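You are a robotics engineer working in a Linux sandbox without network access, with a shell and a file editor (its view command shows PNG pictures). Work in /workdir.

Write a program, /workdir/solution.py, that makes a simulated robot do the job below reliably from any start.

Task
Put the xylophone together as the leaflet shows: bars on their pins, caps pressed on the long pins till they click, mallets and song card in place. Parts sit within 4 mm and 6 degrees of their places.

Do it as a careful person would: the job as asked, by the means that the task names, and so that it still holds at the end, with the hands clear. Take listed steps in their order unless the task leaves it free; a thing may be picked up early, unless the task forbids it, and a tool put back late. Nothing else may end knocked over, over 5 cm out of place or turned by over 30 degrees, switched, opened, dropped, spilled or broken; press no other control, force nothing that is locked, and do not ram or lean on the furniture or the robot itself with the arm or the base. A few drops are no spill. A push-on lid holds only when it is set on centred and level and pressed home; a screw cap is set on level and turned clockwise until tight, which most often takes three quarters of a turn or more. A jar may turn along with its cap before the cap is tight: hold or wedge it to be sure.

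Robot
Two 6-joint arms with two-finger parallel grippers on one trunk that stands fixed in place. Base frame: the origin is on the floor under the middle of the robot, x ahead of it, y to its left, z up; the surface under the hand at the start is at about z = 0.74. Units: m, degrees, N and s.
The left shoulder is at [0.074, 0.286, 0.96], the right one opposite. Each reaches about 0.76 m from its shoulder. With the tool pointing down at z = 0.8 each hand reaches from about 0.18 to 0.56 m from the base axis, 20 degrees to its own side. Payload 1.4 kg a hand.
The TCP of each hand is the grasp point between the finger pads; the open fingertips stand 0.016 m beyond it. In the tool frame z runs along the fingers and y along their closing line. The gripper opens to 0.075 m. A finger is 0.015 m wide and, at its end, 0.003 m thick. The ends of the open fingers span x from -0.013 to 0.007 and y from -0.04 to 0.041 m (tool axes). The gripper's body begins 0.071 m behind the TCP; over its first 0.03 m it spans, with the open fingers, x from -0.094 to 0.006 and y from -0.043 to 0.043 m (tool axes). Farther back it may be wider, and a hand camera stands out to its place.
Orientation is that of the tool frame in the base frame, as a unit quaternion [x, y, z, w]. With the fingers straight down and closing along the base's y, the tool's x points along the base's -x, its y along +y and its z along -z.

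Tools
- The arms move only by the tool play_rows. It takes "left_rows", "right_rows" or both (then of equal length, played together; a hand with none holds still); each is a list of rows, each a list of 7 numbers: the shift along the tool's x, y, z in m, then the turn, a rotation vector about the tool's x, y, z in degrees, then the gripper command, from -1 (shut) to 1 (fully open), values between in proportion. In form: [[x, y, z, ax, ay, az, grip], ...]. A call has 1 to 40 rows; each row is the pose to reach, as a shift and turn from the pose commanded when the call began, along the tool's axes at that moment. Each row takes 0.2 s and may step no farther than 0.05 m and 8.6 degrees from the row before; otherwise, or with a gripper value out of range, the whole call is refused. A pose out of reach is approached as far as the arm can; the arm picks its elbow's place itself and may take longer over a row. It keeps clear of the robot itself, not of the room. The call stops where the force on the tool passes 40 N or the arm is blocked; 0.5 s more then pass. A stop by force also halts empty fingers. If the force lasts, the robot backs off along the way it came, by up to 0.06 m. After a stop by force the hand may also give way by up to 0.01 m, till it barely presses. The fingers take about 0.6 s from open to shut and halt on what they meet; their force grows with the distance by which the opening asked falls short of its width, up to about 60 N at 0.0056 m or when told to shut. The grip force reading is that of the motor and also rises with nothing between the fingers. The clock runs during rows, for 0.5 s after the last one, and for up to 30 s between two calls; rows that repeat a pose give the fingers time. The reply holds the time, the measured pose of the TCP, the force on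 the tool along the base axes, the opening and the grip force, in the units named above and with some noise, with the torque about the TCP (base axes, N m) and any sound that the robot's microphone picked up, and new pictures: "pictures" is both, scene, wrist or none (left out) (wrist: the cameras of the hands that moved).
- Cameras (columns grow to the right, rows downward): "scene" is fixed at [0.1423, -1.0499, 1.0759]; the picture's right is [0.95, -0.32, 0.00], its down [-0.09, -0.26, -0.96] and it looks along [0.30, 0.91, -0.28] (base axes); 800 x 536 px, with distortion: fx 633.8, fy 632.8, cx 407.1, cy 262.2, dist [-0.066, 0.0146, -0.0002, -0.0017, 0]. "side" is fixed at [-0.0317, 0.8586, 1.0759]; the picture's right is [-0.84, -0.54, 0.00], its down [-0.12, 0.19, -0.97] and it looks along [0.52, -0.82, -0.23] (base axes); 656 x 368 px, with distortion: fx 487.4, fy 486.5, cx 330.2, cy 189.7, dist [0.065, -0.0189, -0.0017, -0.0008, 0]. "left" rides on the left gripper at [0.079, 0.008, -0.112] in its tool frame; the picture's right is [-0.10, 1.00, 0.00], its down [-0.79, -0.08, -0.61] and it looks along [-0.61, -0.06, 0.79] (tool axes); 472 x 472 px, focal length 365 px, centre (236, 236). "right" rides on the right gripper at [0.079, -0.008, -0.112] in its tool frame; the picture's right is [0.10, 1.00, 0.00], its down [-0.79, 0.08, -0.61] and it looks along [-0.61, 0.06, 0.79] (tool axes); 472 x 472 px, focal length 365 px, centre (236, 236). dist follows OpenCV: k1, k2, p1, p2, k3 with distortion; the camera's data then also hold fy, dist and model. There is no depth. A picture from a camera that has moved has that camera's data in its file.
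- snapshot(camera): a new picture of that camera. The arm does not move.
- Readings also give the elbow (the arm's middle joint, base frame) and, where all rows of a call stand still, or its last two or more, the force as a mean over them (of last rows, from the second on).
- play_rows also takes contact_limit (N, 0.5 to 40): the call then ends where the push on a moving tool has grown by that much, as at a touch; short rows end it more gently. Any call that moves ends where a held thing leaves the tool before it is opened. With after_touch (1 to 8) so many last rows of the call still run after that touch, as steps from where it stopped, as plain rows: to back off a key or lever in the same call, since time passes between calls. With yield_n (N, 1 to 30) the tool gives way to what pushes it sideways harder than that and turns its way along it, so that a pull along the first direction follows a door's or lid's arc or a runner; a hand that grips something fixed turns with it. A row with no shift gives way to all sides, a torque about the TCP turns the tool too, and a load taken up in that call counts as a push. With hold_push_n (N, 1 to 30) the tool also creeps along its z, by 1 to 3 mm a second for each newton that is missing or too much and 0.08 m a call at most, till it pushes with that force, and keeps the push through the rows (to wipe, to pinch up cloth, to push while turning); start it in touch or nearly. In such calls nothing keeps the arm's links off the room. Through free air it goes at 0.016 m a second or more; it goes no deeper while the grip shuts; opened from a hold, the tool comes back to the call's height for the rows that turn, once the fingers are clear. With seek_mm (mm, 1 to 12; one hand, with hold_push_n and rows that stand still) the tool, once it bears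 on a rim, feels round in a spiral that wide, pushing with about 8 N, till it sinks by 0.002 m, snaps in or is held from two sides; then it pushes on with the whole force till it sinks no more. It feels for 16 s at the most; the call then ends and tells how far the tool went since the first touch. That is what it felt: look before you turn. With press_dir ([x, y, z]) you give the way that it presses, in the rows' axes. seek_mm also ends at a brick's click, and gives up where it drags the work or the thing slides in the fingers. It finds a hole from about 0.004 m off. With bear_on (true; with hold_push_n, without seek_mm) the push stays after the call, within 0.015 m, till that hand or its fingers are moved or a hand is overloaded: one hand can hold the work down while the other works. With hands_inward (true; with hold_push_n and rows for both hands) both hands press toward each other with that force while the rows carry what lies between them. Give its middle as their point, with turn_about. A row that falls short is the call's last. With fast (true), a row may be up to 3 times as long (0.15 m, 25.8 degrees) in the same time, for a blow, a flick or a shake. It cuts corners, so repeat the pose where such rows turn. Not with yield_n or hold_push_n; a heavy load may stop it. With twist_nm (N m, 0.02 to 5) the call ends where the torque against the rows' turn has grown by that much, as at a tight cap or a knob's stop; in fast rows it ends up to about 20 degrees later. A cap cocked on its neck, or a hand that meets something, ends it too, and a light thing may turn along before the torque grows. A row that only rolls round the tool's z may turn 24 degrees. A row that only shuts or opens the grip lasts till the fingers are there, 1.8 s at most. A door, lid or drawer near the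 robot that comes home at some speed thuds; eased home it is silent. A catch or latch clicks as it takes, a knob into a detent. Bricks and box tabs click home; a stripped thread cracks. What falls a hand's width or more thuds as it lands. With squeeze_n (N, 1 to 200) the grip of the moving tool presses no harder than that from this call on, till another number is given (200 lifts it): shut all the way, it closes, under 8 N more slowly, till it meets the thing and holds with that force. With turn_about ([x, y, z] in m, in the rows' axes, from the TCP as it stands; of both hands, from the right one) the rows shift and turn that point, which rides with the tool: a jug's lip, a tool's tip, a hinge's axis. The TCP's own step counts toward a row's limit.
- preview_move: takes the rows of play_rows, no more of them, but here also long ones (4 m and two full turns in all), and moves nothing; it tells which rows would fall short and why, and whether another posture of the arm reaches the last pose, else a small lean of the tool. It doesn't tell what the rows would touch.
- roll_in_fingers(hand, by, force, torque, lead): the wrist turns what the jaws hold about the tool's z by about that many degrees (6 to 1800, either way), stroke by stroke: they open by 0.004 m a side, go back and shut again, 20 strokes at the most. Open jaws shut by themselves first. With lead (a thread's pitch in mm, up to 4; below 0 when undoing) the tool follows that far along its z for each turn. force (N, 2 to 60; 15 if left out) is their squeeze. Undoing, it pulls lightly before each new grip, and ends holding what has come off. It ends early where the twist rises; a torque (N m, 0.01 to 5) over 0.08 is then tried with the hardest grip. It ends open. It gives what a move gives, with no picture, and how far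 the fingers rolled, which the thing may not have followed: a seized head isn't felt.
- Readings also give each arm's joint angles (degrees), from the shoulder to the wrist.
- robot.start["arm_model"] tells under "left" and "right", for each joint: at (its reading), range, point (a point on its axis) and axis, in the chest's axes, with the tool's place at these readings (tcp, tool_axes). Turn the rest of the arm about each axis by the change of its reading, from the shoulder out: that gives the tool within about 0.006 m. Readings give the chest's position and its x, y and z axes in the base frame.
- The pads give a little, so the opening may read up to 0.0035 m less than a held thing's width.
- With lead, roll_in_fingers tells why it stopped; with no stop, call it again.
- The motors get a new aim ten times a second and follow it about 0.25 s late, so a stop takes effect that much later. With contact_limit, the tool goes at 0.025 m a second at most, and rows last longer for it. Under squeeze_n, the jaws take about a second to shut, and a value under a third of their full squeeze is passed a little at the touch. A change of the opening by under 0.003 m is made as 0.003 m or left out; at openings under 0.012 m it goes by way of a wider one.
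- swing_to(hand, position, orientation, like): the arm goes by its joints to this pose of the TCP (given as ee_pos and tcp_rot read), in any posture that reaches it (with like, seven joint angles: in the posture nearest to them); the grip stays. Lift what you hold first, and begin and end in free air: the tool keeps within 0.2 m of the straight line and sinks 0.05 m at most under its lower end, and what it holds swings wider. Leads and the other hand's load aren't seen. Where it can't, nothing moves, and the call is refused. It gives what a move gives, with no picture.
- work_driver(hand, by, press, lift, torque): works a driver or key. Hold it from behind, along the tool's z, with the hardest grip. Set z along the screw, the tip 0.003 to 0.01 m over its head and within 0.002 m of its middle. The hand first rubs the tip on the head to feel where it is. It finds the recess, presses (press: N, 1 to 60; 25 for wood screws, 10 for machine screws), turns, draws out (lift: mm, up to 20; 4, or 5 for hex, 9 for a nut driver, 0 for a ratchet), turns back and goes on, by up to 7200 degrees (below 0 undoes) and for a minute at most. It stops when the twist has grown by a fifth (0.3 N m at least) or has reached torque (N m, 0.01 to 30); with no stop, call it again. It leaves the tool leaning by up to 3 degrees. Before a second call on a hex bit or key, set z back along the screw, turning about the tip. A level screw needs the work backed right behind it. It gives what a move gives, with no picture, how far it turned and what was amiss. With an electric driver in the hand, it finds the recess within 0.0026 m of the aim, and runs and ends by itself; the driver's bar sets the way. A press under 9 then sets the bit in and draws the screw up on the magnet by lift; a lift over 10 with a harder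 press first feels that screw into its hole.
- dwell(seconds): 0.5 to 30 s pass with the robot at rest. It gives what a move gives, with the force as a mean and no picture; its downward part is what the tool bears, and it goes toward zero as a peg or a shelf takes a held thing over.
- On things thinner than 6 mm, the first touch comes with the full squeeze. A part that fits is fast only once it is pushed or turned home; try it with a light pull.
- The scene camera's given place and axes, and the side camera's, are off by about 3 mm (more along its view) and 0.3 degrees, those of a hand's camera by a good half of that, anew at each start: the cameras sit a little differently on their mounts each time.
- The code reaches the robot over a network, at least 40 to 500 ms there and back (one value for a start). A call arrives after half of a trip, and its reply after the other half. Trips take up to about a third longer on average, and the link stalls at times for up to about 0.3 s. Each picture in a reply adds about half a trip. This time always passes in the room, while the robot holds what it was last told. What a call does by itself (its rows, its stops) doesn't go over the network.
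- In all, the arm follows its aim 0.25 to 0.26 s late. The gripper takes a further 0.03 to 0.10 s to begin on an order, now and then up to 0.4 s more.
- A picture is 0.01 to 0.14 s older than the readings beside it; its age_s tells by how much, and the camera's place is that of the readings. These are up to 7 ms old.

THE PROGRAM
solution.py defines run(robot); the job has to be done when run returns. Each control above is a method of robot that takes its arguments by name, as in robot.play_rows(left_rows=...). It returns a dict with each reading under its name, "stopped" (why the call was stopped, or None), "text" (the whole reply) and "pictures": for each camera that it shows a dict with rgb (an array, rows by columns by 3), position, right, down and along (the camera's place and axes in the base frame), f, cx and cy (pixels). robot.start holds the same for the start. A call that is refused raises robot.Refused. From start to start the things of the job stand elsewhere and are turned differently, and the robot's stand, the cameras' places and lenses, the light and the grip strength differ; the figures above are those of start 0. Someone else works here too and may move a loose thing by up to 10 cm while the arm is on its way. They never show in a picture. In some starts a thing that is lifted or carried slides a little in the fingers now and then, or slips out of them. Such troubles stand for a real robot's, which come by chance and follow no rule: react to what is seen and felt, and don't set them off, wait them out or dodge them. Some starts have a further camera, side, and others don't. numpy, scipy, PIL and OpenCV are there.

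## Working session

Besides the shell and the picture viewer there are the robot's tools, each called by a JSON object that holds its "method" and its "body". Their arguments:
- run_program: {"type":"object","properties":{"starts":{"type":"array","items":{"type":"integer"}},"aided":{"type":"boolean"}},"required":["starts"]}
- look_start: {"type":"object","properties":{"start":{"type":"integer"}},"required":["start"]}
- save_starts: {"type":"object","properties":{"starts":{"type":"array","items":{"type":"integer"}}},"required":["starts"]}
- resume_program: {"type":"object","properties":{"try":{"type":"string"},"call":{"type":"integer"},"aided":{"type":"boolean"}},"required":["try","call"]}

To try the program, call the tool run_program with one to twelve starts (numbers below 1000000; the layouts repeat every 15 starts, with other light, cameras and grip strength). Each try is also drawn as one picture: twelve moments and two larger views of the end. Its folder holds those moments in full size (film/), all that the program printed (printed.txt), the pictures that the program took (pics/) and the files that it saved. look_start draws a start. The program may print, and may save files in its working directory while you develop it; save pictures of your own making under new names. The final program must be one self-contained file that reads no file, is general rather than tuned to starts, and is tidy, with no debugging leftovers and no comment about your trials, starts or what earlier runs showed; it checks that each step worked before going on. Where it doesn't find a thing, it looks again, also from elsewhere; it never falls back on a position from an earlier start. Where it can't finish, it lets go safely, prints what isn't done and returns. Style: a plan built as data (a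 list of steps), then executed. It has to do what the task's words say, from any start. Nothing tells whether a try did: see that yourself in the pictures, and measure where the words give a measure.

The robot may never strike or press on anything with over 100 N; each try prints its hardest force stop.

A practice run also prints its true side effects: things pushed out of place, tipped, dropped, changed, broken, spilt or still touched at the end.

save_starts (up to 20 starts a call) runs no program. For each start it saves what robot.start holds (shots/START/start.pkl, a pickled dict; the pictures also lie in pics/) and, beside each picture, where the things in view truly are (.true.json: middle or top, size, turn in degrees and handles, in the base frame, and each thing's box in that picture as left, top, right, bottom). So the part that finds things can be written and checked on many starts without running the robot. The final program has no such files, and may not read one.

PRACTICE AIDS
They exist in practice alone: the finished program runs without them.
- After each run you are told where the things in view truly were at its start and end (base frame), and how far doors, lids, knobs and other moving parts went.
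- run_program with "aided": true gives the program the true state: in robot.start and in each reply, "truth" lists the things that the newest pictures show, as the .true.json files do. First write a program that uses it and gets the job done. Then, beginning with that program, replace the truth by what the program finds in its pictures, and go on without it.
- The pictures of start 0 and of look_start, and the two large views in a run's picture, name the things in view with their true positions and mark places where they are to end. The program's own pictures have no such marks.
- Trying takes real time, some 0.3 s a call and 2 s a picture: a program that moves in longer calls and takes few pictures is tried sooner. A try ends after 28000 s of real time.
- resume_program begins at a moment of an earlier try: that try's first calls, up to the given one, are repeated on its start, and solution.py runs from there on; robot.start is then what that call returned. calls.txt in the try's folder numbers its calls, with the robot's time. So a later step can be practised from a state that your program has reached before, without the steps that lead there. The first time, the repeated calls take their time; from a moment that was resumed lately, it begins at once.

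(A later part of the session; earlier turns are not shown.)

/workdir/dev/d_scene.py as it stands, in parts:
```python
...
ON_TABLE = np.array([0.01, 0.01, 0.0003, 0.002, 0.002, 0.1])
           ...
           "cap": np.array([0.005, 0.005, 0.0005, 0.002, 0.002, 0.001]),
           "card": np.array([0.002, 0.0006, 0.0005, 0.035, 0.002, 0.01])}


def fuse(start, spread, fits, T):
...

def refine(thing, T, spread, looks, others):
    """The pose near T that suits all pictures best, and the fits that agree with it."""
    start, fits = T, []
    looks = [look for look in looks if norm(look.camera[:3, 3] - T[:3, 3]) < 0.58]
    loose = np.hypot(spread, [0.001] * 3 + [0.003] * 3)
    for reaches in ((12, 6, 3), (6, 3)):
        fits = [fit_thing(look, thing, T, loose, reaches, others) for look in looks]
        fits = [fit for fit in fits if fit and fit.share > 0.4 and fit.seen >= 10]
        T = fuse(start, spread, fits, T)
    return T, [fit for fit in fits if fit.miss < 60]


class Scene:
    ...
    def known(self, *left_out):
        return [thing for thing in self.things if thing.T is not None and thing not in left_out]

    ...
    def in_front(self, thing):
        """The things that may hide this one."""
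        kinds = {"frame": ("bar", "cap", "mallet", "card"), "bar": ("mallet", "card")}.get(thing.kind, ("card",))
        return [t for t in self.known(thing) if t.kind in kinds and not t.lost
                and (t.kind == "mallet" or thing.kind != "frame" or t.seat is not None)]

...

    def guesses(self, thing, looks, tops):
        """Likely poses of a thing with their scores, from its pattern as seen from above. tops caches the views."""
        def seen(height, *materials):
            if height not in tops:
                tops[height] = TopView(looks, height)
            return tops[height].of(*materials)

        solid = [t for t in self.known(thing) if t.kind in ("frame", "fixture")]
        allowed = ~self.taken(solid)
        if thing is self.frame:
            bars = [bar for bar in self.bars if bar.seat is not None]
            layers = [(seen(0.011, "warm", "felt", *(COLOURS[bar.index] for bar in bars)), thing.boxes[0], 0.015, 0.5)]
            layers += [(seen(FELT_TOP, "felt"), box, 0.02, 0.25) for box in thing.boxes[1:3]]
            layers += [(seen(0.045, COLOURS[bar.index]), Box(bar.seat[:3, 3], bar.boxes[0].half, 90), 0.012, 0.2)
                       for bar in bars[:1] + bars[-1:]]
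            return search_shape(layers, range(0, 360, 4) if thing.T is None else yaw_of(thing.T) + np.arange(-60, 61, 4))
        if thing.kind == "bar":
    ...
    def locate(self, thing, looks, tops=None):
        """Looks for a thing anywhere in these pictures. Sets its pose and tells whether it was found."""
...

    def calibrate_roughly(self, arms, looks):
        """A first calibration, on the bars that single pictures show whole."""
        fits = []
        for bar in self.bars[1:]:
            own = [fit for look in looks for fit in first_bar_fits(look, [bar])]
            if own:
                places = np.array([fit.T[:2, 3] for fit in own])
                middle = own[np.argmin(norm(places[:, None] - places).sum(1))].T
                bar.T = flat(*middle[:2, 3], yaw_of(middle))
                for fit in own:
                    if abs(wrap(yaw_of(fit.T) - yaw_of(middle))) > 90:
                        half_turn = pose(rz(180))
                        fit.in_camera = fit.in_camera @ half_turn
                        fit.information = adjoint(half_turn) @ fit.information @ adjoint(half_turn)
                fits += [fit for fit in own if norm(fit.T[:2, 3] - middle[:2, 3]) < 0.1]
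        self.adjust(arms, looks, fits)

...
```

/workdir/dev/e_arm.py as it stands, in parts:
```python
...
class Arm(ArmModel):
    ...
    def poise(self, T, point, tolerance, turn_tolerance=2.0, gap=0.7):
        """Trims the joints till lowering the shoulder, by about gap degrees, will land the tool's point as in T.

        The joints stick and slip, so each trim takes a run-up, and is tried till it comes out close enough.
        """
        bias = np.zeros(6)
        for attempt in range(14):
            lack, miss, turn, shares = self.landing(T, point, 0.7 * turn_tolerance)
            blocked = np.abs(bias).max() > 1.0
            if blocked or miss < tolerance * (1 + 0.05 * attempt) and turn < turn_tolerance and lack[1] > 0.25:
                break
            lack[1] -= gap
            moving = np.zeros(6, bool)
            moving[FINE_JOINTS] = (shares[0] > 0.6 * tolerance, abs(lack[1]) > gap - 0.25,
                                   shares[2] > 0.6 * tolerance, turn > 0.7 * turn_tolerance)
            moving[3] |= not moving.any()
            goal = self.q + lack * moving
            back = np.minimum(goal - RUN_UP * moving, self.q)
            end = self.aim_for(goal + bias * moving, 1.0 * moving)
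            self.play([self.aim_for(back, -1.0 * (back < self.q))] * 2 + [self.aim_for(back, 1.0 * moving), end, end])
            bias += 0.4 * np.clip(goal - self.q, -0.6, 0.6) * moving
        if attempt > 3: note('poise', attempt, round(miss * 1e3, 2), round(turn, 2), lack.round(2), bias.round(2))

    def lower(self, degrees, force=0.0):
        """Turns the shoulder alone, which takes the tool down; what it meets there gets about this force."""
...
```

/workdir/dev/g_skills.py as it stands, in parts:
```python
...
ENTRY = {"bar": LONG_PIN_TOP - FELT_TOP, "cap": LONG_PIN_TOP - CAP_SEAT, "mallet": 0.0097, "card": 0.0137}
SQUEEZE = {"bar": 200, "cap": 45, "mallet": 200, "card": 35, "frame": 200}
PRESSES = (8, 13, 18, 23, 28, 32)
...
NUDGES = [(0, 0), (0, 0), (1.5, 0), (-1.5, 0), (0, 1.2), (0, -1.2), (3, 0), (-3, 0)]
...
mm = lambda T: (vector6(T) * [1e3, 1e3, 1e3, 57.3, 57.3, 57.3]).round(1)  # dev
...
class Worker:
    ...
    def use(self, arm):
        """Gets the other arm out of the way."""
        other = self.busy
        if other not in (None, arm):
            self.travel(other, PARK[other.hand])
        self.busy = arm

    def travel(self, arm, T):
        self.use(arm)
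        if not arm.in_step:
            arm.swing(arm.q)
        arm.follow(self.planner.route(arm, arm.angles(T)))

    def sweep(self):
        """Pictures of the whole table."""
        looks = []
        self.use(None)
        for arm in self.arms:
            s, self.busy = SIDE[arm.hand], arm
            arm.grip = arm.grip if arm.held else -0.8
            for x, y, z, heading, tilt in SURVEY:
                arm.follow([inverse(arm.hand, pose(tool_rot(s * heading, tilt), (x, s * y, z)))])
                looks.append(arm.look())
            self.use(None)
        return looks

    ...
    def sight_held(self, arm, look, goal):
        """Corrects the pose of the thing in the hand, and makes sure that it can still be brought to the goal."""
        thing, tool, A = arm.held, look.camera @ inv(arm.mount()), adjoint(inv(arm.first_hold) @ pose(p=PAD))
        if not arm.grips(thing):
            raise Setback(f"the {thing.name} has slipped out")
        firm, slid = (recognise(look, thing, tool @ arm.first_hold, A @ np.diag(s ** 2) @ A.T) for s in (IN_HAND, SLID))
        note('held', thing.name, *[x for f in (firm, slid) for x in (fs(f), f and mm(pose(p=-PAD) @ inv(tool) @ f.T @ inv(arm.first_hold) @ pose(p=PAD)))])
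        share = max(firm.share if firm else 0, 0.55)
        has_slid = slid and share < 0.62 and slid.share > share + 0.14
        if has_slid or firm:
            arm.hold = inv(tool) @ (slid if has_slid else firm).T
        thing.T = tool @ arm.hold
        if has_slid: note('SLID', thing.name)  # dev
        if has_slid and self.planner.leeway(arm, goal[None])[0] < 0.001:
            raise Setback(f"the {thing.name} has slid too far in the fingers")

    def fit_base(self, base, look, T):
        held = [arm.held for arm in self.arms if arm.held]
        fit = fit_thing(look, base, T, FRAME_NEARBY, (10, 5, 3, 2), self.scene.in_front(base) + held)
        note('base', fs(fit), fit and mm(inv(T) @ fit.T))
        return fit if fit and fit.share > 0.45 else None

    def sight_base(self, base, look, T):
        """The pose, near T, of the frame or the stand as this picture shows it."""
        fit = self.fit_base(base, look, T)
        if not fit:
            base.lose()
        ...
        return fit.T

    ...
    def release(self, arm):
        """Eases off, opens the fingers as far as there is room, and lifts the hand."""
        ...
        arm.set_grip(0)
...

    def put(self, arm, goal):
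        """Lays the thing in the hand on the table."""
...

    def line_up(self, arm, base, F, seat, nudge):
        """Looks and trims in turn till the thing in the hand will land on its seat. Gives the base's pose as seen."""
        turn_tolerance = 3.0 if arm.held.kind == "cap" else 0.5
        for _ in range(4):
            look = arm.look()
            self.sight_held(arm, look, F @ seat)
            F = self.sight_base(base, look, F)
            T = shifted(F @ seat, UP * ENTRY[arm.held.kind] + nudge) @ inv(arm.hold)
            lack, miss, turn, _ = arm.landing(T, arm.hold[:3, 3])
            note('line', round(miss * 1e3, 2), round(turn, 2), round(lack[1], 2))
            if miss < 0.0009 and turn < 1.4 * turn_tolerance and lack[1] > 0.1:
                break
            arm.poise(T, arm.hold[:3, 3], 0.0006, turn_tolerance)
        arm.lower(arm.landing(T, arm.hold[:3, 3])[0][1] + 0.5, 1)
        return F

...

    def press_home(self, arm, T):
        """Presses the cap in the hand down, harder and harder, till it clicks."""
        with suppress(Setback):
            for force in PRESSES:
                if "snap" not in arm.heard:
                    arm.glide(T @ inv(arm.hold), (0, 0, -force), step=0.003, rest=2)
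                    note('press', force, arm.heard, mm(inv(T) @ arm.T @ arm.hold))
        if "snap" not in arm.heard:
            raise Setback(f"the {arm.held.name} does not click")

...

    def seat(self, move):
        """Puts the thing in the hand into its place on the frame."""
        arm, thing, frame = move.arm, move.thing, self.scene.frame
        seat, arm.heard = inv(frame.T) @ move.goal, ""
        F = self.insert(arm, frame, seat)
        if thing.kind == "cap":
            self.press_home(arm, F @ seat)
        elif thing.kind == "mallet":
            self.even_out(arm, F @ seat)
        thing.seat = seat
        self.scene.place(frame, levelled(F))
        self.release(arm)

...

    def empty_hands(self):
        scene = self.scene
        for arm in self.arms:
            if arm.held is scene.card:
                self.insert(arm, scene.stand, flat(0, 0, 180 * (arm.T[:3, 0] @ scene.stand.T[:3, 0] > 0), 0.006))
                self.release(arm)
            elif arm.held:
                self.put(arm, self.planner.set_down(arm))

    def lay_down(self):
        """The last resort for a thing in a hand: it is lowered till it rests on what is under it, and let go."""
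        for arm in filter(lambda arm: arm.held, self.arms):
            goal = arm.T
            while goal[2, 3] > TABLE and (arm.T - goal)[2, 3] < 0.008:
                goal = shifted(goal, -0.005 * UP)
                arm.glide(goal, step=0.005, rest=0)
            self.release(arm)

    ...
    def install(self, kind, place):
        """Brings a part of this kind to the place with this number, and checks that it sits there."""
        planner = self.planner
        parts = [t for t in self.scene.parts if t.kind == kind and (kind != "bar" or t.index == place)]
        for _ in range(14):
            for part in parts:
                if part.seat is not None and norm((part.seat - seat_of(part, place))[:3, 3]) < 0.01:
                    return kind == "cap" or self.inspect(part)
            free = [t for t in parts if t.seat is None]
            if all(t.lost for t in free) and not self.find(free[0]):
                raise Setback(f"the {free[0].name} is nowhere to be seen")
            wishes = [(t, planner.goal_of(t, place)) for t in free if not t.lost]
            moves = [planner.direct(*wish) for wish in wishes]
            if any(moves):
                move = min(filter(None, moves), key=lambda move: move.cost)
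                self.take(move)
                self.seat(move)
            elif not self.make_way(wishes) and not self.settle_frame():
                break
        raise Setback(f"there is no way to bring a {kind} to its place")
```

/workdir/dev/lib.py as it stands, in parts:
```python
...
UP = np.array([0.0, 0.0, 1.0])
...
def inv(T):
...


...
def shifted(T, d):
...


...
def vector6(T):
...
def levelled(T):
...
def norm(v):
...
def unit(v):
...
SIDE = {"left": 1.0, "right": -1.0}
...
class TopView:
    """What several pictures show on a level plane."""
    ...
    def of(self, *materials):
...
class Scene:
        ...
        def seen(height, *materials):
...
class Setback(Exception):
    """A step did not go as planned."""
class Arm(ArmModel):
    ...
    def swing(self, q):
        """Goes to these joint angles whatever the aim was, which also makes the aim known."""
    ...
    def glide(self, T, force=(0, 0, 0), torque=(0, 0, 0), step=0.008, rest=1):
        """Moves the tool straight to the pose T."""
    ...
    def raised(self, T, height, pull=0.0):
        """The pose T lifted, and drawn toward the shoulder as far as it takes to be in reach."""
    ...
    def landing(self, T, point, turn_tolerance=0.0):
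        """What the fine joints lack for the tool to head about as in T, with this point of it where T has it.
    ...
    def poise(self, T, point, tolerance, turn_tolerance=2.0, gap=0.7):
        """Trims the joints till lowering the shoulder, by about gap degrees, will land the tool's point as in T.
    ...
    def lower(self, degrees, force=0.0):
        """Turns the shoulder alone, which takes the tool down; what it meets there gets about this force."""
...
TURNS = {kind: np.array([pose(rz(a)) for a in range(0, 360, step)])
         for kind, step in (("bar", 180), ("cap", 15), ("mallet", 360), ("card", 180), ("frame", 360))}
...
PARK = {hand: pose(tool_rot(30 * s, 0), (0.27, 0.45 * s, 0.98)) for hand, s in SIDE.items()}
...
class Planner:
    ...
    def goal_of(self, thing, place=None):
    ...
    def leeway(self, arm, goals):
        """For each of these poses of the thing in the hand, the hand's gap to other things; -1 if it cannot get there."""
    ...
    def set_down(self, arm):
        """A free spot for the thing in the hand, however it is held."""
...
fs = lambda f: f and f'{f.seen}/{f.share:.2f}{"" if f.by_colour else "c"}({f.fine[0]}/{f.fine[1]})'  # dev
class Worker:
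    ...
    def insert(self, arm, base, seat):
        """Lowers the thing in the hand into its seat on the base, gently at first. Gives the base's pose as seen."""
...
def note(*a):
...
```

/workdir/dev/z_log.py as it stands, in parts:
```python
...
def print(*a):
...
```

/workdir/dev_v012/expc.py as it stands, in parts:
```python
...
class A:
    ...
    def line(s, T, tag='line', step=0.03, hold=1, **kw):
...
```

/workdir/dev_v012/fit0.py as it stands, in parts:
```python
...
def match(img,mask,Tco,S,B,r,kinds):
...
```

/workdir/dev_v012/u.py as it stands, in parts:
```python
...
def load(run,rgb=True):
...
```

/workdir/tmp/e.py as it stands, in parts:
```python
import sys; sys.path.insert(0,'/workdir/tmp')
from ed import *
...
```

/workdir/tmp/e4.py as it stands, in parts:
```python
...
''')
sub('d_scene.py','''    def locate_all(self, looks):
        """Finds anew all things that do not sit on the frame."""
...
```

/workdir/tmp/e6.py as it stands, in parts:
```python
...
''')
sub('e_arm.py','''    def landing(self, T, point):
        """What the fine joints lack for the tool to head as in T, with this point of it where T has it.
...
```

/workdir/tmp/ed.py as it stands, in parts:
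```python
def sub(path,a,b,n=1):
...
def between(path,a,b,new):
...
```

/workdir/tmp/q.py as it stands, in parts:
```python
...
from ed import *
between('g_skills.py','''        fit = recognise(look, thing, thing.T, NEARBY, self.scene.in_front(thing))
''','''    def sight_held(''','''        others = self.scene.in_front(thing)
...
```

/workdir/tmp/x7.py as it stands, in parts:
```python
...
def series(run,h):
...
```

```bash
cd /workdir; cat > tmp/c4.py <<'E'
import glob,re,numpy as np,collections
for f in sorted(glob.glob('runs/01[458]*/notes.txt')):
    run=f.split('start')[1][:2]; B=[]
    for l in open(f):
        m=re.match(r'(\d+) poise (\d+) (\S+) (\S+) \[(.*?)\] \[(.*?)\]',l)
        if m: b=np.array(m[6].split(),float); B.append((np.abs(b).max(),int(m[1]),int(np.abs(b).argmax()),int(m[2])))
    big=[b for b in B if b[0]>.8]
    print(run,len(B),len(big),[b[1:] for b in big[:4]],end=' | ') if big else print(run,len(B),end=' | ')
E
python3 tmp/c4.py; echo; grep -c 'MISS' runs/01[458]*/notes.txt | sed 's/.*start//;s/.notes.txt//' | tr '\n' ' '
```

```text
57 0 | 58 0 | 59 0 | 60 0 | 61 0 | 62 0 | 63 0 | 64 0 | 65 0 | 66 0 | 67 0 | 68 0 | 69 0 | 70 0 | 71 0 | 72 0 | 73 0 | 74 0 | 75 0 | 76 0 | 77 0 | 78 0 | 79 0 | 80 0 | 81 14 | 82 24 3 [(914, 1, 5), (948, 1, 5), (956, 3, 7)] | 83 26 6 [(280, 3, 7), (675, 1, 5), (843, 1, 8), (855, 1, 11)] | 84 13 | 85 9 | 86 21 | 87 117 44 [(311, 1, 5), (444, 1, 5), (472, 1, 8), (514, 1, 5)] | 88 34 | 89 11 | 90 14 | 91 10 | 92 66 36 [(840, 3, 5), (846, 3, 5), (858, 3, 11), (864, 3, 5)] | 
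57:0 58:0 59:0 60:0 61:0 62:0 63:0 64:0 65:0 66:0 67:0 68:0 69:0 70:0 71:0 72:0 73:0 74:0 75:0 76:0 77:0 78:0 79:0 80:0 81:0 82:0 83:0 84:0 85:0 86:0 87:45 88:2 89:0 90:0 91:0 92:18 
```

```bash
cd /workdir; for r in 82 83; do grep 'EVENT\|SETBACK' runs/018_start$r/notes.txt | cut -c1-160; grep ' poise' runs/018_start$r/notes.txt | tr -s ' ' | awk '{print}' | cut -c1-110 | grep -E '(1\.[0-9]+|0\.[89][0-9]*)[^\[]*\]$' ; done; awk '$1>=900 && $1<=960' runs/018_start82/notes.txt | grep -v ' base \| held ' | tr -s ' '| cut -c1-120; python3 tmp/x6.py 018_start82 right 900 960 4 | cut -c1-120;  python3 tmp/x6.py 018_start82 left 900 960 4 | cut -c1-120
```

```text
166 SETBACK put the orange bar on its pins the orange bar is not where it was
845 EVENT stopped in row 11 (right hand): the held thing left the tool; the commanded pose is now the measured one None
845 SETBACK lay the second mallet in its cradles the right arm was stopped: stopped in row 11 (right hand): the held thing left the tool; the commanded pose is 
891 SETBACK lay the second mallet in its cradles the mallet 2 does not lie right in its seat
914 poise 5 1.31 0.17 [-0.12 0.17 0. 0.24 0. -0.12] [ 0.25 -1.14 0. -0.05 0. -0.03]
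948 poise 5 1.2 0.13 [-0.04 0.55 0. 0.23 0. -0.05] [ 0.18 -1.2 0. -0.88 0. -0. ]
956 poise 7 7.17 0.34 [0.26 0.46 0. 1.23 0. 0.27] [ 0.35 -0.48 0. -1.08 0. 0. ]
165 SETBACK put the orange bar on its pins the mallet 2 lies a little aside
186 SETBACK put the orange bar on its pins the orange bar is not where it was
207 EVENT stopped in row 6 (left hand): the held thing left the tool; the commanded pose is now the measured one None
207 SETBACK put the orange bar on its pins the left arm was stopped: stopped in row 6 (left hand): the held thing left the tool; the commanded pose is now the m
433 SETBACK put the blue bar on its pins the blue bar lies a little aside
760 SETBACK press a cap on the pink bar's long pin the cap 4 lies a little aside
881 SETBACK lay the second mallet in its cradles the mallet 2 lies a little aside
280 poise 7 3.47 0.02 [0.29 0.28 0. 0.56 0. 0.3 ] [0.38 0. 0. 1.14 0. 0. ]
675 poise 5 0.77 0.19 [-0.08 0.32 0. 0.03 0. -0.09] [ 0.05 -1.01 0. 0.59 0. 0. ]
843 poise 8 0.9 0.34 [-0.02 0.23 0. 0.17 0. -0.02] [ 0.06 -1.07 0. 0.6 0. 0. ]
855 poise 11 0.4 0.12 [ 0.04 0.15 0. -0.06 0. 0.04] [ 0.07 -1.2 0. 0.31 0. 0. ]
861 poise 5 2.0 0.12 [ 0.15 -0.04 0. 0.32 0. 0.16] [ 0.07 -1.2 0. 0.48 0. -0.01]
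969 poise 7 0.79 0.24 [0.08 1.03 0. 0.04 0. 0.08] [ 0.37 0. 0. 0.87 0. -0.11]
903 shut 0.0106 [ 2.7 0.5 3.9 1.5 0.9 -0.4]
909 line 2.67 0.17 1.33
914 poise 5 1.31 0.17 [-0.12 0.17 0. 0.24 0. -0.12] [ 0.25 -1.14 0. -0.05 0. -0.03]
915 line 0.83 0.16 0.14
916 lowered [ 0.6 0.3 3.9 1.5 -0.9 -0.1]
917 TRY mallet 2 (0, 0) 1.5 [-0.4 -1.5 1. 0.5 -0.3 0. ]
918 TRY mallet 2 (0, 0) 3 [-0.4 -1.3 0.6 0.5 -0.2 0. ]
918 even [-0.4 -1.3 0.6 0.5 -0.2 0. ]
928 SEATED mallet 2 42/0.81c(30/40) [-0.9 -0.7 0.3 0. 0.1 -0. ]
928 SEATED mallet 2 40/0.80c(40/50) [-0. -0.7 0.3 -0. 0. 0. ]
928 SEATED mallet 2 46/0.64c(30/48) [-0.5 -0.8 0.2 0. -0.3 -0.1]
928 OFFSET mallet 2 [-0.7 -0.6 0.3 0. -0.2 -0.1]
928 saved lay the second mallet in its cradles 1606
928 GRASP song card left [0.5115 0.536 0.7463] tilt 20 cost 0.8 to [ 0.4947 -0. 0.7538]
930 sight song card 118/0.98(10/10) [-0.6 -0.6 0.7 0. -0.1 -0. ]
937 shut 0.0032 [ 3.3 1.8 5.2 -0.4 1.6 -0.2]
943 line 4.13 0.03 -0.25
948 poise 5 1.2 0.13 [-0.04 0.55 0. 0.23 0. -0.05] [ 0.18 -1.2 0. -0.88 0. -0. ]
949 line 2.47 0.07 0.58
956 poise 7 7.17 0.34 [0.26 0.46 0. 1.23 0. 0.27] [ 0.35 -0.48 0. -1.08 0. 0. ]
957 line 8.88 0.74 0.44
903 [ 30.  19. 132.  25.  81. -59.] [ 0.  -0.3 -0.1  0.3 -0.1  0.1] [-3.  1.  1.] 
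910 [ 31.  18. 132.  26.  82. -58.] [ 0.6 -0.1 -0.2  1.  -0.1  0.1] [-2.  2.  1.] 
914 [ 32.  17. 132.  26.  82. -58.] [ 0.5 -0.6 -0.1  0.9 -0.   0.6] [-1.  2. -1.] 
919 [ 31.  19. 132.  24.  82. -58.] [ 0.  -0.2 -0.1  0.  -0.   0.1] [-4.  1.  2.] 
924 [ 12.   5. 124.  51.  77.  56.] [-0.2 -1.9  1.1 -0.1 -1.1  2.2] [ 4. -2. -0.] 
931 [-30.  46.  73.  41.  86.  -6.] [-0.1  0.3  1.9 -1.5 -1.4 -0.7] [0. 1. 2.] 
935 [-30.  47.  76.  37.  86.  -6.] [ 0.4 -0.1 -0.1  0.7 -0.  -0. ] [-6. -2. -0.] 
940 [ 30.  61.  42.  68.  74. -57.] [ 0.6 -0.2  1.  -0.4 -0.6 -0.7] [-10.   6.  -2.] 
946 [ 31.  62.  44.  65.  74. -57.] [ 0.6 -0.3  1.  -0.3 -0.   0. ] [-10.   6.  -0.] 
951 [ 31.  63.  39.  69.  74. -57.] [ 0.5 -0.8  2.  -0.4  0.   0. ] [-4.  3. -0.] 
955 [ 31.  69.  29.  74.  74. -57.] [ 0.1 -1.4  4.3 -1.1 -0.1 -0. ] [ 2. -1.  2.] 
```

```bash
cd /workdir; cat tmp/x7.py; for r in 82 83 87; do echo $r; grep -n 'swing_to' runs/018_start$r/calls.txt | cut -c1-50; done; grep swing runs/015_start80/calls.txt | cut -c1-50; python3 - <<'E'
import sys; sys.path.insert(0,'/workdir/dev')
from u import *
L,N=load('018_start82',False)
for i in (845,846,847,848,849,850): print(i,L[i][0],[k for k in L[i][1]],L[i][2]['text'][:400])
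E
```

```text
import sys; sys.path.insert(0,'/workdir/dev')
from u import *; import lib; from lib import *
def series(run,h):
    L,N=load(run,False); T=None; rows=[]; last=None
    for i,(n,k,r,t) in enumerate(L):
        if h+'_joint angles' not in r: continue
        q=np.delete(r[h+'_joint angles'],2)
        if n=='swing_to' and k['hand']==h: T=pose(Rot.from_quat(k['orientation']).as_matrix(),k['position'])
        elif h+'_rows' in k and T is not None:
            x=np.float64(k[h+'_rows'][-1]); T=T@step6(np.r_[x[:3],np.radians(x[3:6])])
            if r['stopped'] or 'reach' in r['text']: T=None
            else: rows.append(np.r_[i,inverse(h,T)-q,np.array(r[h+'_ft_force'])[2],'squeeze_n' in k])
        last=q
    return np.array(rows),L,N
if __name__=='__main__':
  o=np.full((720,1400,3),255,np.uint8)
  for m,(run,h) in enumerate((('015_start80','left'),('018_start87','right'),('018_start92','left'))):
    R,L,N=series(run,h); y0=120+240*m
    for d in(-2,-1,0,1,2): cv2.line(o,(0,y0-d*35),(1400,y0-d*35),(220,220,220) if d else (0,0,0))
    for x in range(0,1400,100): cv2.putText(o,str(x),(x,y0+110),0,.4,(0,0,0))
    for r in R[np.isfinite(R[:,1])]:
        for j,c in((1,(0,0,255)),(2,(0,160,0)),(3,(255,0,0))): cv2.circle(o,(int(r[0]),int(y0-np.clip(r[1+j],-3.2,3.2)*35)),2,c,-1)
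  cv2.imwrite('tmp/a.png',o)
82
1:1 1.6 s swing_to
2:2 2.6 s swing_to
848:848 1472.6 s swing_to
83
1:1 1.1 s swing_to
2:2 2.3 s swing_to
211:211 452.4 s swing_to
87
1:1 1.2 s swing_to
2:2 2.9 s swing_to
233:233 447.4 s swing_to
964:964 1681.4 s swing_to
1 1.5 s swing_to
2 3.2 s swing_to
240 434.5 s swing_to
845 play_rows ['right_rows'] stopped in row 11 (right hand): the held thing left the tool; the commanded pose is now the measured one
846 play_rows ['right_rows'] 
847 play_rows ['right_rows'] 
848 swing_to ['hand', 'position', 'like', 'orientation'] 
849 play_rows ['right_rows'] 
850 snapshot ['camera'] taken
```

```bash
cd /workdir; cat > tmp/x8.py <<'E'
import sys; sys.path.insert(0,'/workdir/dev'); sys.path.insert(0,'/workdir/tmp')
from x7 import *
args=[a.split(':') for a in sys.argv[1:]]
o=np.full((200*len(args),1400,3),255,np.uint8)
for m,(run,h) in enumerate(args):
    R,L,N=series(run,h); y0=100+200*m; k=1400/len(L)
    for d in(-2,-1,0,1,2): cv2.line(o,(0,y0-d*30),(1400,y0-d*30),(220,220,220) if d else (0,0,0))
    for x in range(0,len(L),100): cv2.putText(o,str(x),(int(x*k),y0+95),0,.4,(0,0,0))
    for i,l in enumerate(L):
        if l[0]=='swing_to': cv2.line(o,(int(i*k),y0-90),(int(i*k),y0+90),(200,0,200) if l[1]['hand']==h else (200,200,0))
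    for r in R[np.isfinite(R[:,1])]:
        for j,c in((1,(0,0,255)),(2,(0,160,0)),(3,(255,0,0))): cv2.circle(o,(int(r[0]*k),int(y0-np.clip(r[1+j],-3.2,3.2)*30)),4 if r[-1] else 1,c,-1)
    cv2.putText(o,run+h,(5,y0-80),0,.5,(0,0,0))
cv2.imwrite('tmp/a.png',o)
E
python3 tmp/x8.py 018_start82:right 018_start82:left 018_start83:right 018_start83:left 018_start81:right
```

```text
(no output)
```

View /workdir/tmp/a.png

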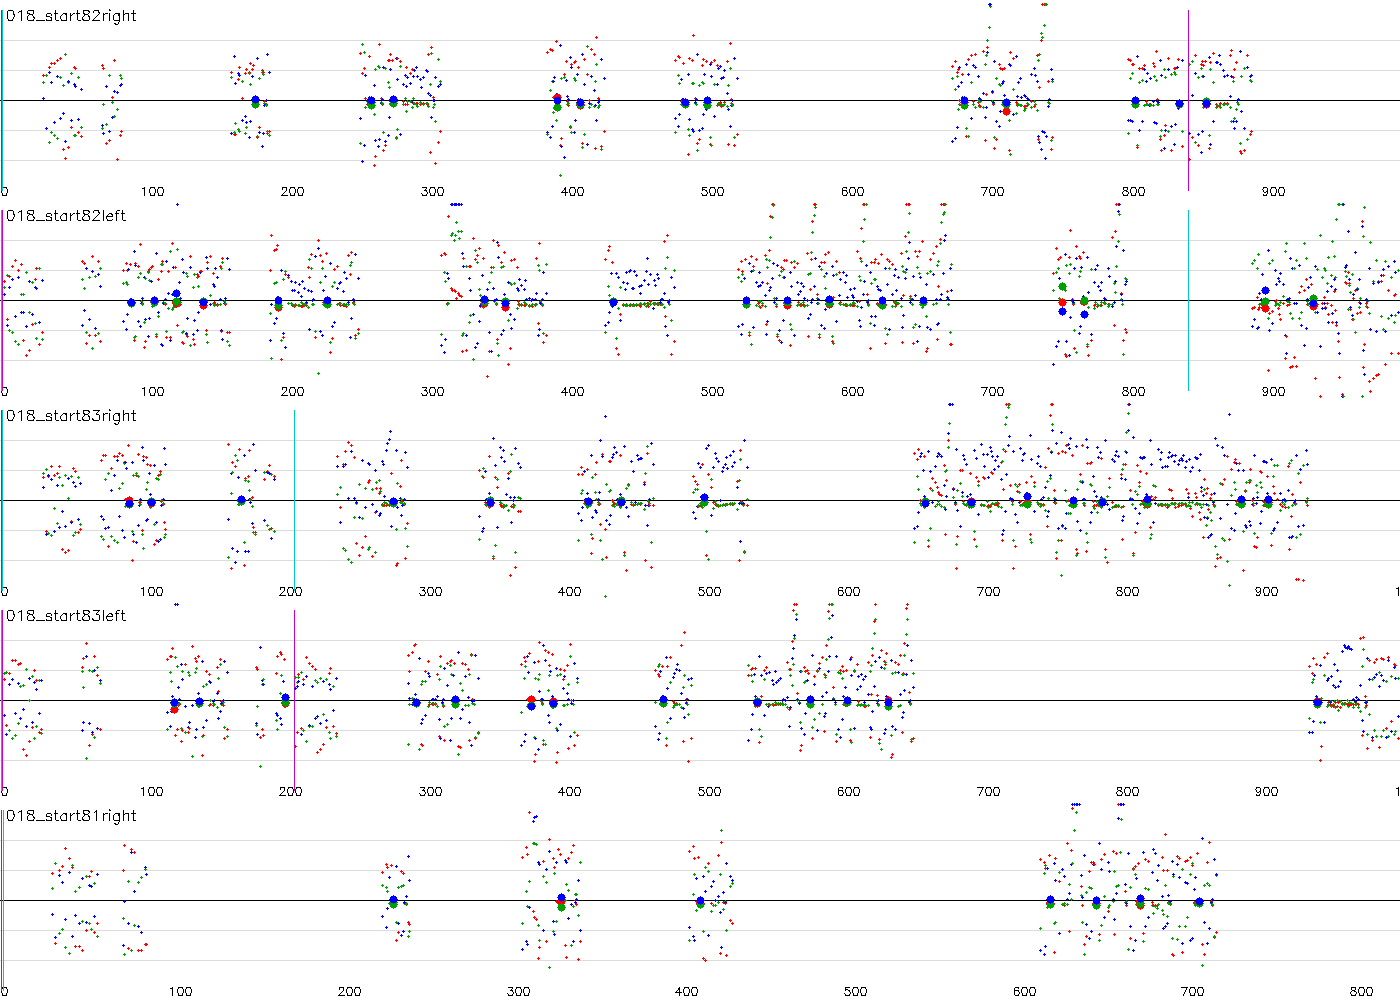

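```bash
cd /workdir; cat > tmp/e30.py <<'E'
import sys; sys.path.insert(0,'/workdir/tmp')
from ed import *
sub('g_skills.py','''        """Gets the other arm out of the way."""
        other = self.busy
        if other not in (None, arm):
            self.travel(other, PARK[other.hand])
        self.busy = arm

    def travel(self, arm, T):
        self.use(arm)
        if not arm.in_step:
            arm.swing(arm.q)
        arm.follow''','''        """Gets the other arm out of the way. A stop changes the aims of both arms, so this one's is set anew."""
        other = self.busy
        if other not in (None, arm):
            self.travel(other, PARK[other.hand])
        self.busy = arm
        if arm and not (arm is other and arm.in_step):
            arm.swing(arm.q)

    def travel(self, arm, T):
        self.use(arm)
        arm.follow''')
sub('g_skills.py','''            s, self.busy = SIDE[arm.hand], arm
            arm.grip = arm.grip if arm.held else -0.8
''','''            self.use(arm)
            s, arm.grip = SIDE[arm.hand], arm.grip if arm.held else -0.8
''')
sub('g_skills.py','''        if has_slid: note('SLID', thing.name)  # dev
        if has_slid and self.planner.leeway(arm, goal[None])[0] < 0.001:
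            raise Setback(f"the {thing.name} has slid too far in the fingers")
''','''        if has_slid and norm(vector6(inv(arm.first_hold) @ arm.hold)[3:]) > 0.1:
            note('SLID', thing.name)
            arm.first_hold = arm.hold
            if self.planner.leeway(arm, goal[None])[0] < 0.001:
                raise Setback(f"the {thing.name} has slid too far in the fingers")
''')
between('g_skills.py','    def line_up(self','    def press_home','''    def line_up(self, arm, base, F, seat, above):
        """Looks and trims in turn till the thing in the hand will land so far above its seat, and lowers it there.

        Gives the base's pose as seen, and whether the hand was free to be trimmed.
        """
        turn_tolerance = 3.0 if arm.held.kind == "cap" else 0.5
        for attempt in range(4):
            start = shifted(F @ seat, above + 0.007 * UP) @ inv(arm.hold)
            if attempt == 0 or norm(vector6(inv(start) @ arm.T)[3:]) > 0.09:
                arm.glide(start, step=0.005)
            look = arm.look()
            self.sight_held(arm, look, F @ seat)
            F = self.sight_base(base, look, F)
            T = shifted(F @ seat, above) @ inv(arm.hold)
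            lack, miss, turn, _ = arm.landing(T, arm.hold[:3, 3])
            note('line', round(miss * 1e3, 2), round(turn, 2), round(lack[1], 2))
            if norm(vector6(inv(T) @ arm.T)[3:]) > 0.09:
                continue
            if miss < 0.0009 and turn < 1.4 * turn_tolerance and lack[1] > 0.1:
                break
            if not arm.poise(T, arm.hold[:3, 3], 0.0006, turn_tolerance):
                return F, False
        arm.lower(arm.landing(T, arm.hold[:3, 3])[0][1] + 0.5, 1)
        return F, True

    def insert(self, arm, base, seat):
        """Lowers the thing in the hand into its seat on the base, gently at first. Gives the base's pose as seen.

        A thing that meets the base early hangs askew, so the next try starts that much higher.
        """
        thing, F, entry = arm.held, levelled(base.T), ENTRY[arm.held.kind]
        pushes = [(entry - 0.007, 1.5), (0, 3)] + [(0, 8)] * (thing.kind == "card")
        self.travel(arm, arm.raised(F @ seat @ inv(arm.hold), entry + 0.025))
        look = arm.look()
        self.sight_held(arm, look, F @ seat)
        F = self.sight_base(base, look, F)
        for along, across in NUDGES:
            heading = unit(-arm.T[:3, 0] * (1, 1, 0))
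            nudge = 0.001 * (along * heading + across * np.cross(UP, heading))
            F, free = self.line_up(arm, base, F, seat, UP * entry + nudge)
            note('lowered', free, mm(inv(F @ seat) @ arm.T @ arm.hold))
            for height, force in pushes:
                lack = (inv(F @ seat) @ arm.T @ arm.hold)[2, 3]
                if not free or height < entry - 0.007 < lack - 0.004:
                    break
                arm.glide(shifted(F @ seat, UP * height + nudge) @ inv(arm.hold), (0, 0, -force), step=0.003, rest=2)
                note('TRY', thing.name, (along, across), force, mm(inv(F @ seat) @ arm.T @ arm.hold))
        raise Setback(f"the {thing.name} does not go into its seat")

''')
E
sed -n 1,30p tmp/ed.py
```

```text
def sub(path,a,b,n=1):
    path='/workdir/dev/'+path; s=open(path).read(); assert s.count(a)>=1,(path,a); assert n==0 or s.count(a)==n,(path,a,s.count(a)); open(path,'w').write(s.replace(a,b))
def between(path,a,b,new):
    path='/workdir/dev/'+path; s=open(path).read(); i=s.index(a); j=len(s) if b is None else s.index(b,i); open(path,'w').write(s[:i]+new+s[j:])
```

```bash
cd /workdir; grep -h 'TRY' runs/01[458]*/notes.txt | grep ') 3 ' | sed 's/.*TRY \(.*\) (.*\[/\1 /;s/\]//' | awk '{k=($1=="cap"||$1=="mallet")?$1:$2; y=$4<0?-$4:$4; if($5<4){ if(y>m[k])m[k]=y; n[k]++; if(y>3)b[k]++}} END{for(k in m)print k,n[k],m[k],b[k]}'; cat > tmp/e30.py <<'E'
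import sys; sys.path.insert(0,'/workdir/tmp')
from ed import *
sub('g_skills.py','''        """Gets the other arm out of the way."""
        other = self.busy
        if other not in (None, arm):
            self.travel(other, PARK[other.hand])
        self.busy = arm

    def travel(self, arm, T):
        self.use(arm)
        if not arm.in_step:
            arm.swing(arm.q)
        arm.follow''','''        """Gets the other arm out of the way. A stop changes the aims of both arms, so this one's is set anew."""
        other = self.busy
        if other not in (None, arm):
            self.travel(other, PARK[other.hand])
        self.busy = arm
        if arm and not (arm is other and arm.in_step):
            arm.swing(arm.q)

    def travel(self, arm, T):
        self.use(arm)
        arm.follow''')
sub('g_skills.py','''            s, self.busy = SIDE[arm.hand], arm
            arm.grip = arm.grip if arm.held else -0.8
''','''            self.use(arm)
            s, arm.grip = SIDE[arm.hand], arm.grip if arm.held else -0.8
''')
sub('g_skills.py','''"""Corrects the pose of the thing in the hand, and makes sure that it can still be brought to the goal."""''',
'''"""Corrects the pose of the thing in the hand. Tells whether it has swung round in the fingers."""''')
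between('g_skills.py','        share = max(firm.share','    def fit_base','''        share = firm.share if firm else 0.5
        fit = slid if slid and share < 0.62 and slid.share > share + 0.14 else firm
        arm.hold = inv(tool) @ fit.T if fit else arm.hold
        thing.T = tool @ arm.hold
        swung = thing.kind != "cap" and norm(vector6(inv(arm.first_hold) @ arm.hold)[3:]) > 0.1
        if swung:
            note('SLID', thing.name)
            arm.first_hold = arm.hold
            if self.planner.leeway(arm, goal[None])[0] < 0.001:
                raise Setback(f"the {thing.name} has slid too far in the fingers")
        return swung

''')
between('g_skills.py','    def line_up(self','    def press_home','''    def line_up(self, arm, base, F, seat, above):
        """Looks and trims in turn till the thing in the hand will land so far above its seat, and lowers it there.

        Gives the base's pose as seen, and whether the hand was free to be trimmed.
        """
        turn_tolerance = 3.0 if arm.held.kind == "cap" else 0.5
        arm.glide(shifted(F @ seat, above + 0.007 * UP) @ inv(arm.hold), step=0.005)
        for _ in range(4):
            look = arm.look()
            swung = self.sight_held(arm, look, F @ seat)
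            F = self.sight_base(base, look, F)
            T = shifted(F @ seat, above) @ inv(arm.hold)
            lack, miss, turn, _ = arm.landing(T, arm.hold[:3, 3])
            note('line', round(miss * 1e3, 2), round(turn, 2), round(lack[1], 2))
            if swung:
                arm.glide(shifted(T, 0.007 * UP), step=0.005)
            elif miss < 0.0009 and turn < 1.4 * turn_tolerance and lack[1] > 0.1:
                break
            elif not arm.poise(T, arm.hold[:3, 3], 0.0006, turn_tolerance):
                return F, False
        arm.lower(arm.landing(T, arm.hold[:3, 3])[0][1] + 0.5, 1)
        return F, True

    def sink(self, arm, T, entry):
        """Pushes the thing in the hand down to T, harder only once it has entered. Tells whether it got there."""
        for height, force in [(entry - 0.007, 1.5), (0, 3)] + [(0, 8)] * (arm.held.kind == "card"):
            arm.glide(shifted(T, UP * height) @ inv(arm.hold), (0, 0, -force), step=0.003, rest=2)
            _, aside, above = (inv(T) @ arm.T @ arm.hold)[:3, 3]
            note('TRY', arm.held.name, force, mm(inv(T) @ arm.T @ arm.hold))
            if above > entry - 0.003 or abs(aside) > 0.007:
                break
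            if height == 0 and above < 0.004:
                return True
        return False

    def insert(self, arm, base, seat):
        """Lowers the thing in the hand into its seat on the base. Gives the base's pose as seen.

        A thing that meets the base early hangs askew, so the next try starts that much higher.
        """
        thing, F, entry = arm.held, levelled(base.T), ENTRY[arm.held.kind]
        self.travel(arm, arm.raised(F @ seat @ inv(arm.hold), entry + 0.025))
        look = arm.look()
        self.sight_held(arm, look, F @ seat)
        F = self.sight_base(base, look, F)
        for along, across in NUDGES:
            heading = unit(-arm.T[:3, 0] * (1, 1, 0))
            nudge = 0.001 * (along * heading + across * np.cross(UP, heading))
            F, free = self.line_up(arm, base, F, seat, UP * entry + nudge)
            note('lowered', free, (along, across), mm(inv(F @ seat) @ arm.T @ arm.hold))
            if free and self.sink(arm, shifted(F @ seat, nudge), entry):
                return F
            above = (inv(F @ seat) @ arm.T @ arm.hold)[2, 3]
            if not free or above > entry + 0.004:
                entry = min(max(above, entry + 0.004), ENTRY[thing.kind] + 0.012)
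            note('MISS', thing.name, round(entry * 1e3)); arm.look()  # dev
            arm.glide(shifted(arm.T, UP * (entry + 0.007 - above)), step=0.004, rest=0)
        raise Setback(f"the {thing.name} does not go into its seat")

''')
sub('g_skills.py','''    def seat(self, move):
        """Puts the thing in the hand into its place on the frame."""
        arm, thing, frame = move.arm, move.thing, self.scene.frame
        seat, arm.heard = inv(frame.T) @ move.goal, ""
''','''    def seat(self, arm, goal):
        """Puts the thing in the hand into its place on the frame."""
        thing, frame = arm.held, self.scene.frame
        seat, arm.heard = inv(frame.T) @ goal, ""
''')
sub('g_skills.py','self.seat(move)','self.seat(move.arm, move.goal)')
between('g_skills.py','    def empty_hands','    def lay_down','''    def stand_card(self, arm):
        """Stands the card in the hand in its stand or in the frame's slot, by choice in the one that it is not at."""
        card, stand = self.scene.card, self.scene.stand
        goals = np.concatenate([T @ TURNS["card"] for T in (shifted(stand.T, UP * 0.006), self.planner.goal_of(card))])
        k = np.argmax(np.minimum(self.planner.leeway(arm, goals), 0.001) + 0.001 * norm((goals - arm.T)[:, :3, 3]))
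        if k < 2:
            seat = inv(stand.T) @ goals[k]
            card.T = levelled(self.insert(arm, stand, seat)) @ seat
            self.release(arm)
        else:
            self.seat(arm, goals[k])

    def empty_hands(self):
        for arm in self.arms:
            if arm.held is self.scene.card:
                self.stand_card(arm)
            elif arm.held:
                self.put(arm, self.planner.set_down(arm))

''')
sub('e_arm.py','''        The joints stick and slip, so each trim takes a run-up, and is tried till it comes out close enough.
''','''        The joints stick and slip, so each trim takes a run-up, and is tried till it comes out close enough.
        Tells whether they were free to move.
''')
sub('e_arm.py','''np.abs(bias).max() > 1.0''','''np.abs(bias).max() > 1.1''')
sub('e_arm.py','''lack.round(2), bias.round(2))
''','''lack.round(2), bias.round(2))
        return not blocked
''')
sub('g_skills.py','"card": 35','"card": 50')
E
python3 tmp/e30.py; grep -n 'ENTRY\|^LONG_PIN\|CAP_SEAT' dev/b_things.py dev/g_skills.py | head
```

```text
cap 280 2.4 
card 34 3.2 1
mallet 80 2.1 
bar 281 3.7 3
dev/b_things.py:9:BOARD_TOP, FELT_TOP, SHORT_PIN_TOP, LONG_PIN_TOP, CAP_SEAT = 0.0138, 0.0357, 0.049, 0.058, 0.049
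dev/b_things.py:205:        return flat(*pin_place(place, True)[:2], 0, CAP_SEAT)
dev/g_skills.py:10:ENTRY = {"bar": LONG_PIN_TOP - FELT_TOP, "cap": LONG_PIN_TOP - CAP_SEAT, "mallet": 0.0097, "card": 0.0137}
dev/g_skills.py:294:        thing, F, entry = arm.held, levelled(base.T), ENTRY[arm.held.kind]
dev/g_skills.py:308:                entry = min(max(above, entry + 0.004), ENTRY[thing.kind] + 0.012)
```

```bash
cd /workdir; cat > tmp/e31.py <<'E'
import sys; sys.path.insert(0,'/workdir/tmp')
from ed import *
sub('d_scene.py','''           "card": np.array([0.002, 0.0006, 0.0005, 0.035, 0.002, 0.01])}
''','''           "card": np.array([0.002, 0.0006, 0.0005, 0.035, 0.002, 0.01])}
ASKEW = {"bar": np.array([0.01, 0.01, 0.01, 0.2, 0.15, 0.1]), "mallet": np.array([0.01, 0.01, 0.015, 0.001, 0.15, 0.1])}
''')
sub('d_scene.py','''    def guesses(self, thing, looks, tops):
        """Likely poses of a thing with their scores, from its pattern as seen from above. tops caches the views."""
        def seen(height, *materials):
            if height not in tops:
                tops[height] = TopView(looks, height)
            return tops[height].of(*materials)

        solid = [t for t in self.known(thing) if t.kind in ("frame", "fixture")]
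''','''    def guesses(self, thing, looks, tops, floor=0.0):
        """Likely poses of a thing with their scores, from its pattern as seen from above.

        tops caches the views, and floor is how far over the table the thing is sought.
        """
        def seen(height, *materials):
            if floor + height not in tops:
                tops[floor + height] = TopView(looks, floor + height)
            return tops[floor + height].of(*materials)

        solid = [t for t in self.known(thing) if t.kind in ("frame", "fixture") and not floor]
''')
sub('d_scene.py','''    def calibrate_roughly''','''    def locate_askew(self, thing, looks):
        """Looks for a bar or a mallet that has fallen on other things. Tells whether it was found, there or on the table."""
        def support(fits):
            return sum(fit.seen * fit.share for fit in fits) * (len(fits) > 1)

        tops, others = {}, self.in_front(thing)
        found = [(1.2 * support(refine(thing, thing.T, ON_TABLE, looks, others)[1]), thing.T)] if self.locate(thing, looks) else []
        for floor in (0.01, 0.03, 0.05) if thing.kind in ASKEW else ():
            for score, T in self.guesses(thing, looks, tops, floor):
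                T = refine(thing, shifted(T, floor * UP), ASKEW[thing.kind], looks, others, (24, 12, 6))[0]
                T, fits = refine(thing, T, ASKEW[thing.kind], looks, others)
                note('askew', floor, round(score, 2), mm(T), round(support(fits)), [fs(f) for f in fits])
                found += [(support(fits), T)] * bool(score > 0.2 and support(fits) > 40)
        if found:
            thing.T, thing.lost = max(found, key=lambda pair: pair[0])[1], False
        return bool(found)

    def calibrate_roughly''')
sub('d_scene.py','def refine(thing, T, spread, looks, others):','def refine(thing, T, spread, looks, others, first=(12, 6, 3)):')
sub('d_scene.py','for reaches in ((12, 6, 3), (6, 3)):','for reaches in (first, (6, 3)):')
E
python3 tmp/e31.py; cat dev/exp11.py; ls runs/018_start86/state_* | tr '\n' ' '; grep 'saved\|GRASP' runs/018_start86/notes.txt | cut -c1-110 | head -24;  grep 'saved' runs/018_start86/notes.txt | tail -7
```

```text
def run(robot):
    w = resume(robot, '018_start84/state_760'); sc, pl = w.scene, w.planner; save_state(w)
    arm = w.arms[1]; o = [c for c in sc.caps if c.seat is None][0]
    for roll, tilt, side, beyond in TRIALS:
        inward = unit((PAN_AXIS['right'] - o.T[:3, 3]) * (1, 1, 0)); bearing = np.degrees(np.arctan2(-inward[1], -inward[0])); s = np.cross(UP, inward)
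        R = tool_rot(bearing, tilt) @ rz(roll); steps = np.outer((0, 0.006, 0.012), inward); a = o.T[:3, 3].copy()
        pt = apply(o.T, CAP_HEIGHT * UP) - beyond * 1e-3 * inward + side * 1e-3 * s
        try: w.draw(Stroke(arm, o, np.array([pose(R, pt + d - R @ lowest_tip(R)) for d in steps]), np.array([shifted(o.T, d) for d in steps]), False))
        except Setback as e: note('fail', e); w.recover(False)
        d = o.T[:3, 3] - a; note('RESULT', roll, tilt, side, beyond, 'came', round(d @ inward * 1e3), round(d @ s * 1e3))
    w.use(None)
TRIALS = [(90, 65, 0, 9), (90, 65, 2, 9), (90, 62, -2, 9), (90, 62, 3.5, 9), (90, 62, -3.5, 9), (90, 58, 3, 6), (90, 58, -3, 12), (70, 62, 0, 9), (70, 62, -2, 9), (70, 62, 2, 9)]
runs/018_start86/state_1019.pkl runs/018_start86/state_1026.pkl runs/018_start86/state_153.pkl runs/018_start86/state_178.pkl runs/018_start86/state_231.pkl runs/018_start86/state_255.pkl runs/018_start86/state_306.pkl runs/018_start86/state_343.pkl runs/018_start86/state_375.pkl runs/018_start86/state_401.pkl runs/018_start86/state_454.pkl runs/018_start86/state_491.pkl runs/018_start86/state_519.pkl runs/018_start86/state_555.pkl runs/018_start86/state_582.pkl runs/018_start86/state_622.pkl runs/018_start86/state_666.pkl runs/018_start86/state_715.pkl runs/018_start86/state_758.pkl runs/018_start86/state_856.pkl runs/018_start86/state_86.pkl runs/018_start86/state_934.pkl runs/018_start86/state_964.pkl 86 saved look over the table 152
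107 GRASP yellow bar left [0.568  0.1965 0.74  ] tilt 20 cost 1.1 to [0.44 0.35 0.74]
118 GRASP yellow bar left [0.5755 0.1205 0.7401] tilt 30 cost 1.8 to [0.44 0.35 0.74]
135 GRASP frame left [0.3553 0.0455 0.7399] tilt 10 cost -0.4 to [0.41 0.08 0.74]
153 saved bring the frame within reach 298
153 GRASP red bar left [0.5712 0.3956 0.74  ] tilt 20 cost 0.9 to [0.2601 0.0921 0.776 ]
178 saved put the red bar on its pins 336
206 GRASP orange bar right [ 0.6388 -0.3463  0.74  ] tilt 30 cost 2.3 to [0.3007 0.0929 0.7757]
231 saved put the orange bar on its pins 424
231 GRASP yellow bar left [0.4379 0.3485 0.74  ] tilt 10 cost 1.3 to [0.3411 0.0946 0.7757]
255 saved put the yellow bar on its pins 461
255 GRASP mallet 1 right [ 0.4489 -0.1927  0.7574] tilt 10 cost 0.3 to [ 0.232  -0.1178  0.7507]
272 GRASP green bar right [ 0.4699 -0.2339  0.7401] tilt 20 cost 1.5 to [0.3812 0.0972 0.7757]
306 saved put the green bar on its pins 541
306 GRASP teal bar left [0.3102 0.3083 0.74  ] tilt 0 cost 1.4 to [0.421  0.0984 0.7757]
343 saved put the teal bar on its pins 596
343 GRASP blue bar right [ 0.3729 -0.1611  0.7401] tilt 30 cost 2.5 to [0.4605 0.1001 0.7757]
375 saved put the blue bar on its pins 645
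375 GRASP purple bar left [0.4964 0.6212 0.7401] tilt 30 cost 2.3 to [0.5012 0.1002 0.7757]
401 saved put the purple bar on its pins 689
401 GRASP pink bar right [ 0.6184 -0.1589  0.74  ] tilt 20 cost 0.9 to [ 0.415 -0.125  0.74 ]
419 GRASP pink bar left [ 0.411  -0.1271  0.74  ] tilt 30 cost 2.6 to [0.5402 0.1017 0.7757]
454 saved put the pink bar on its pins 776
454 GRASP cap 7 right [ 0.3563 -0.2709  0.7403] tilt 10 cost 0.7 to [0.2585 0.1332 0.789 ]
758 saved bring the cradles and the slot within reach 1264
856 saved lay the first mallet in its cradles 1414
934 saved lay the second mallet in its cradles 1528
964 saved stand the song card in its slot 1578
1019 saved see that the first mallet still lies right 1665
1026 saved see that the second mallet still lies right 1678
1026 saved end 1678
```

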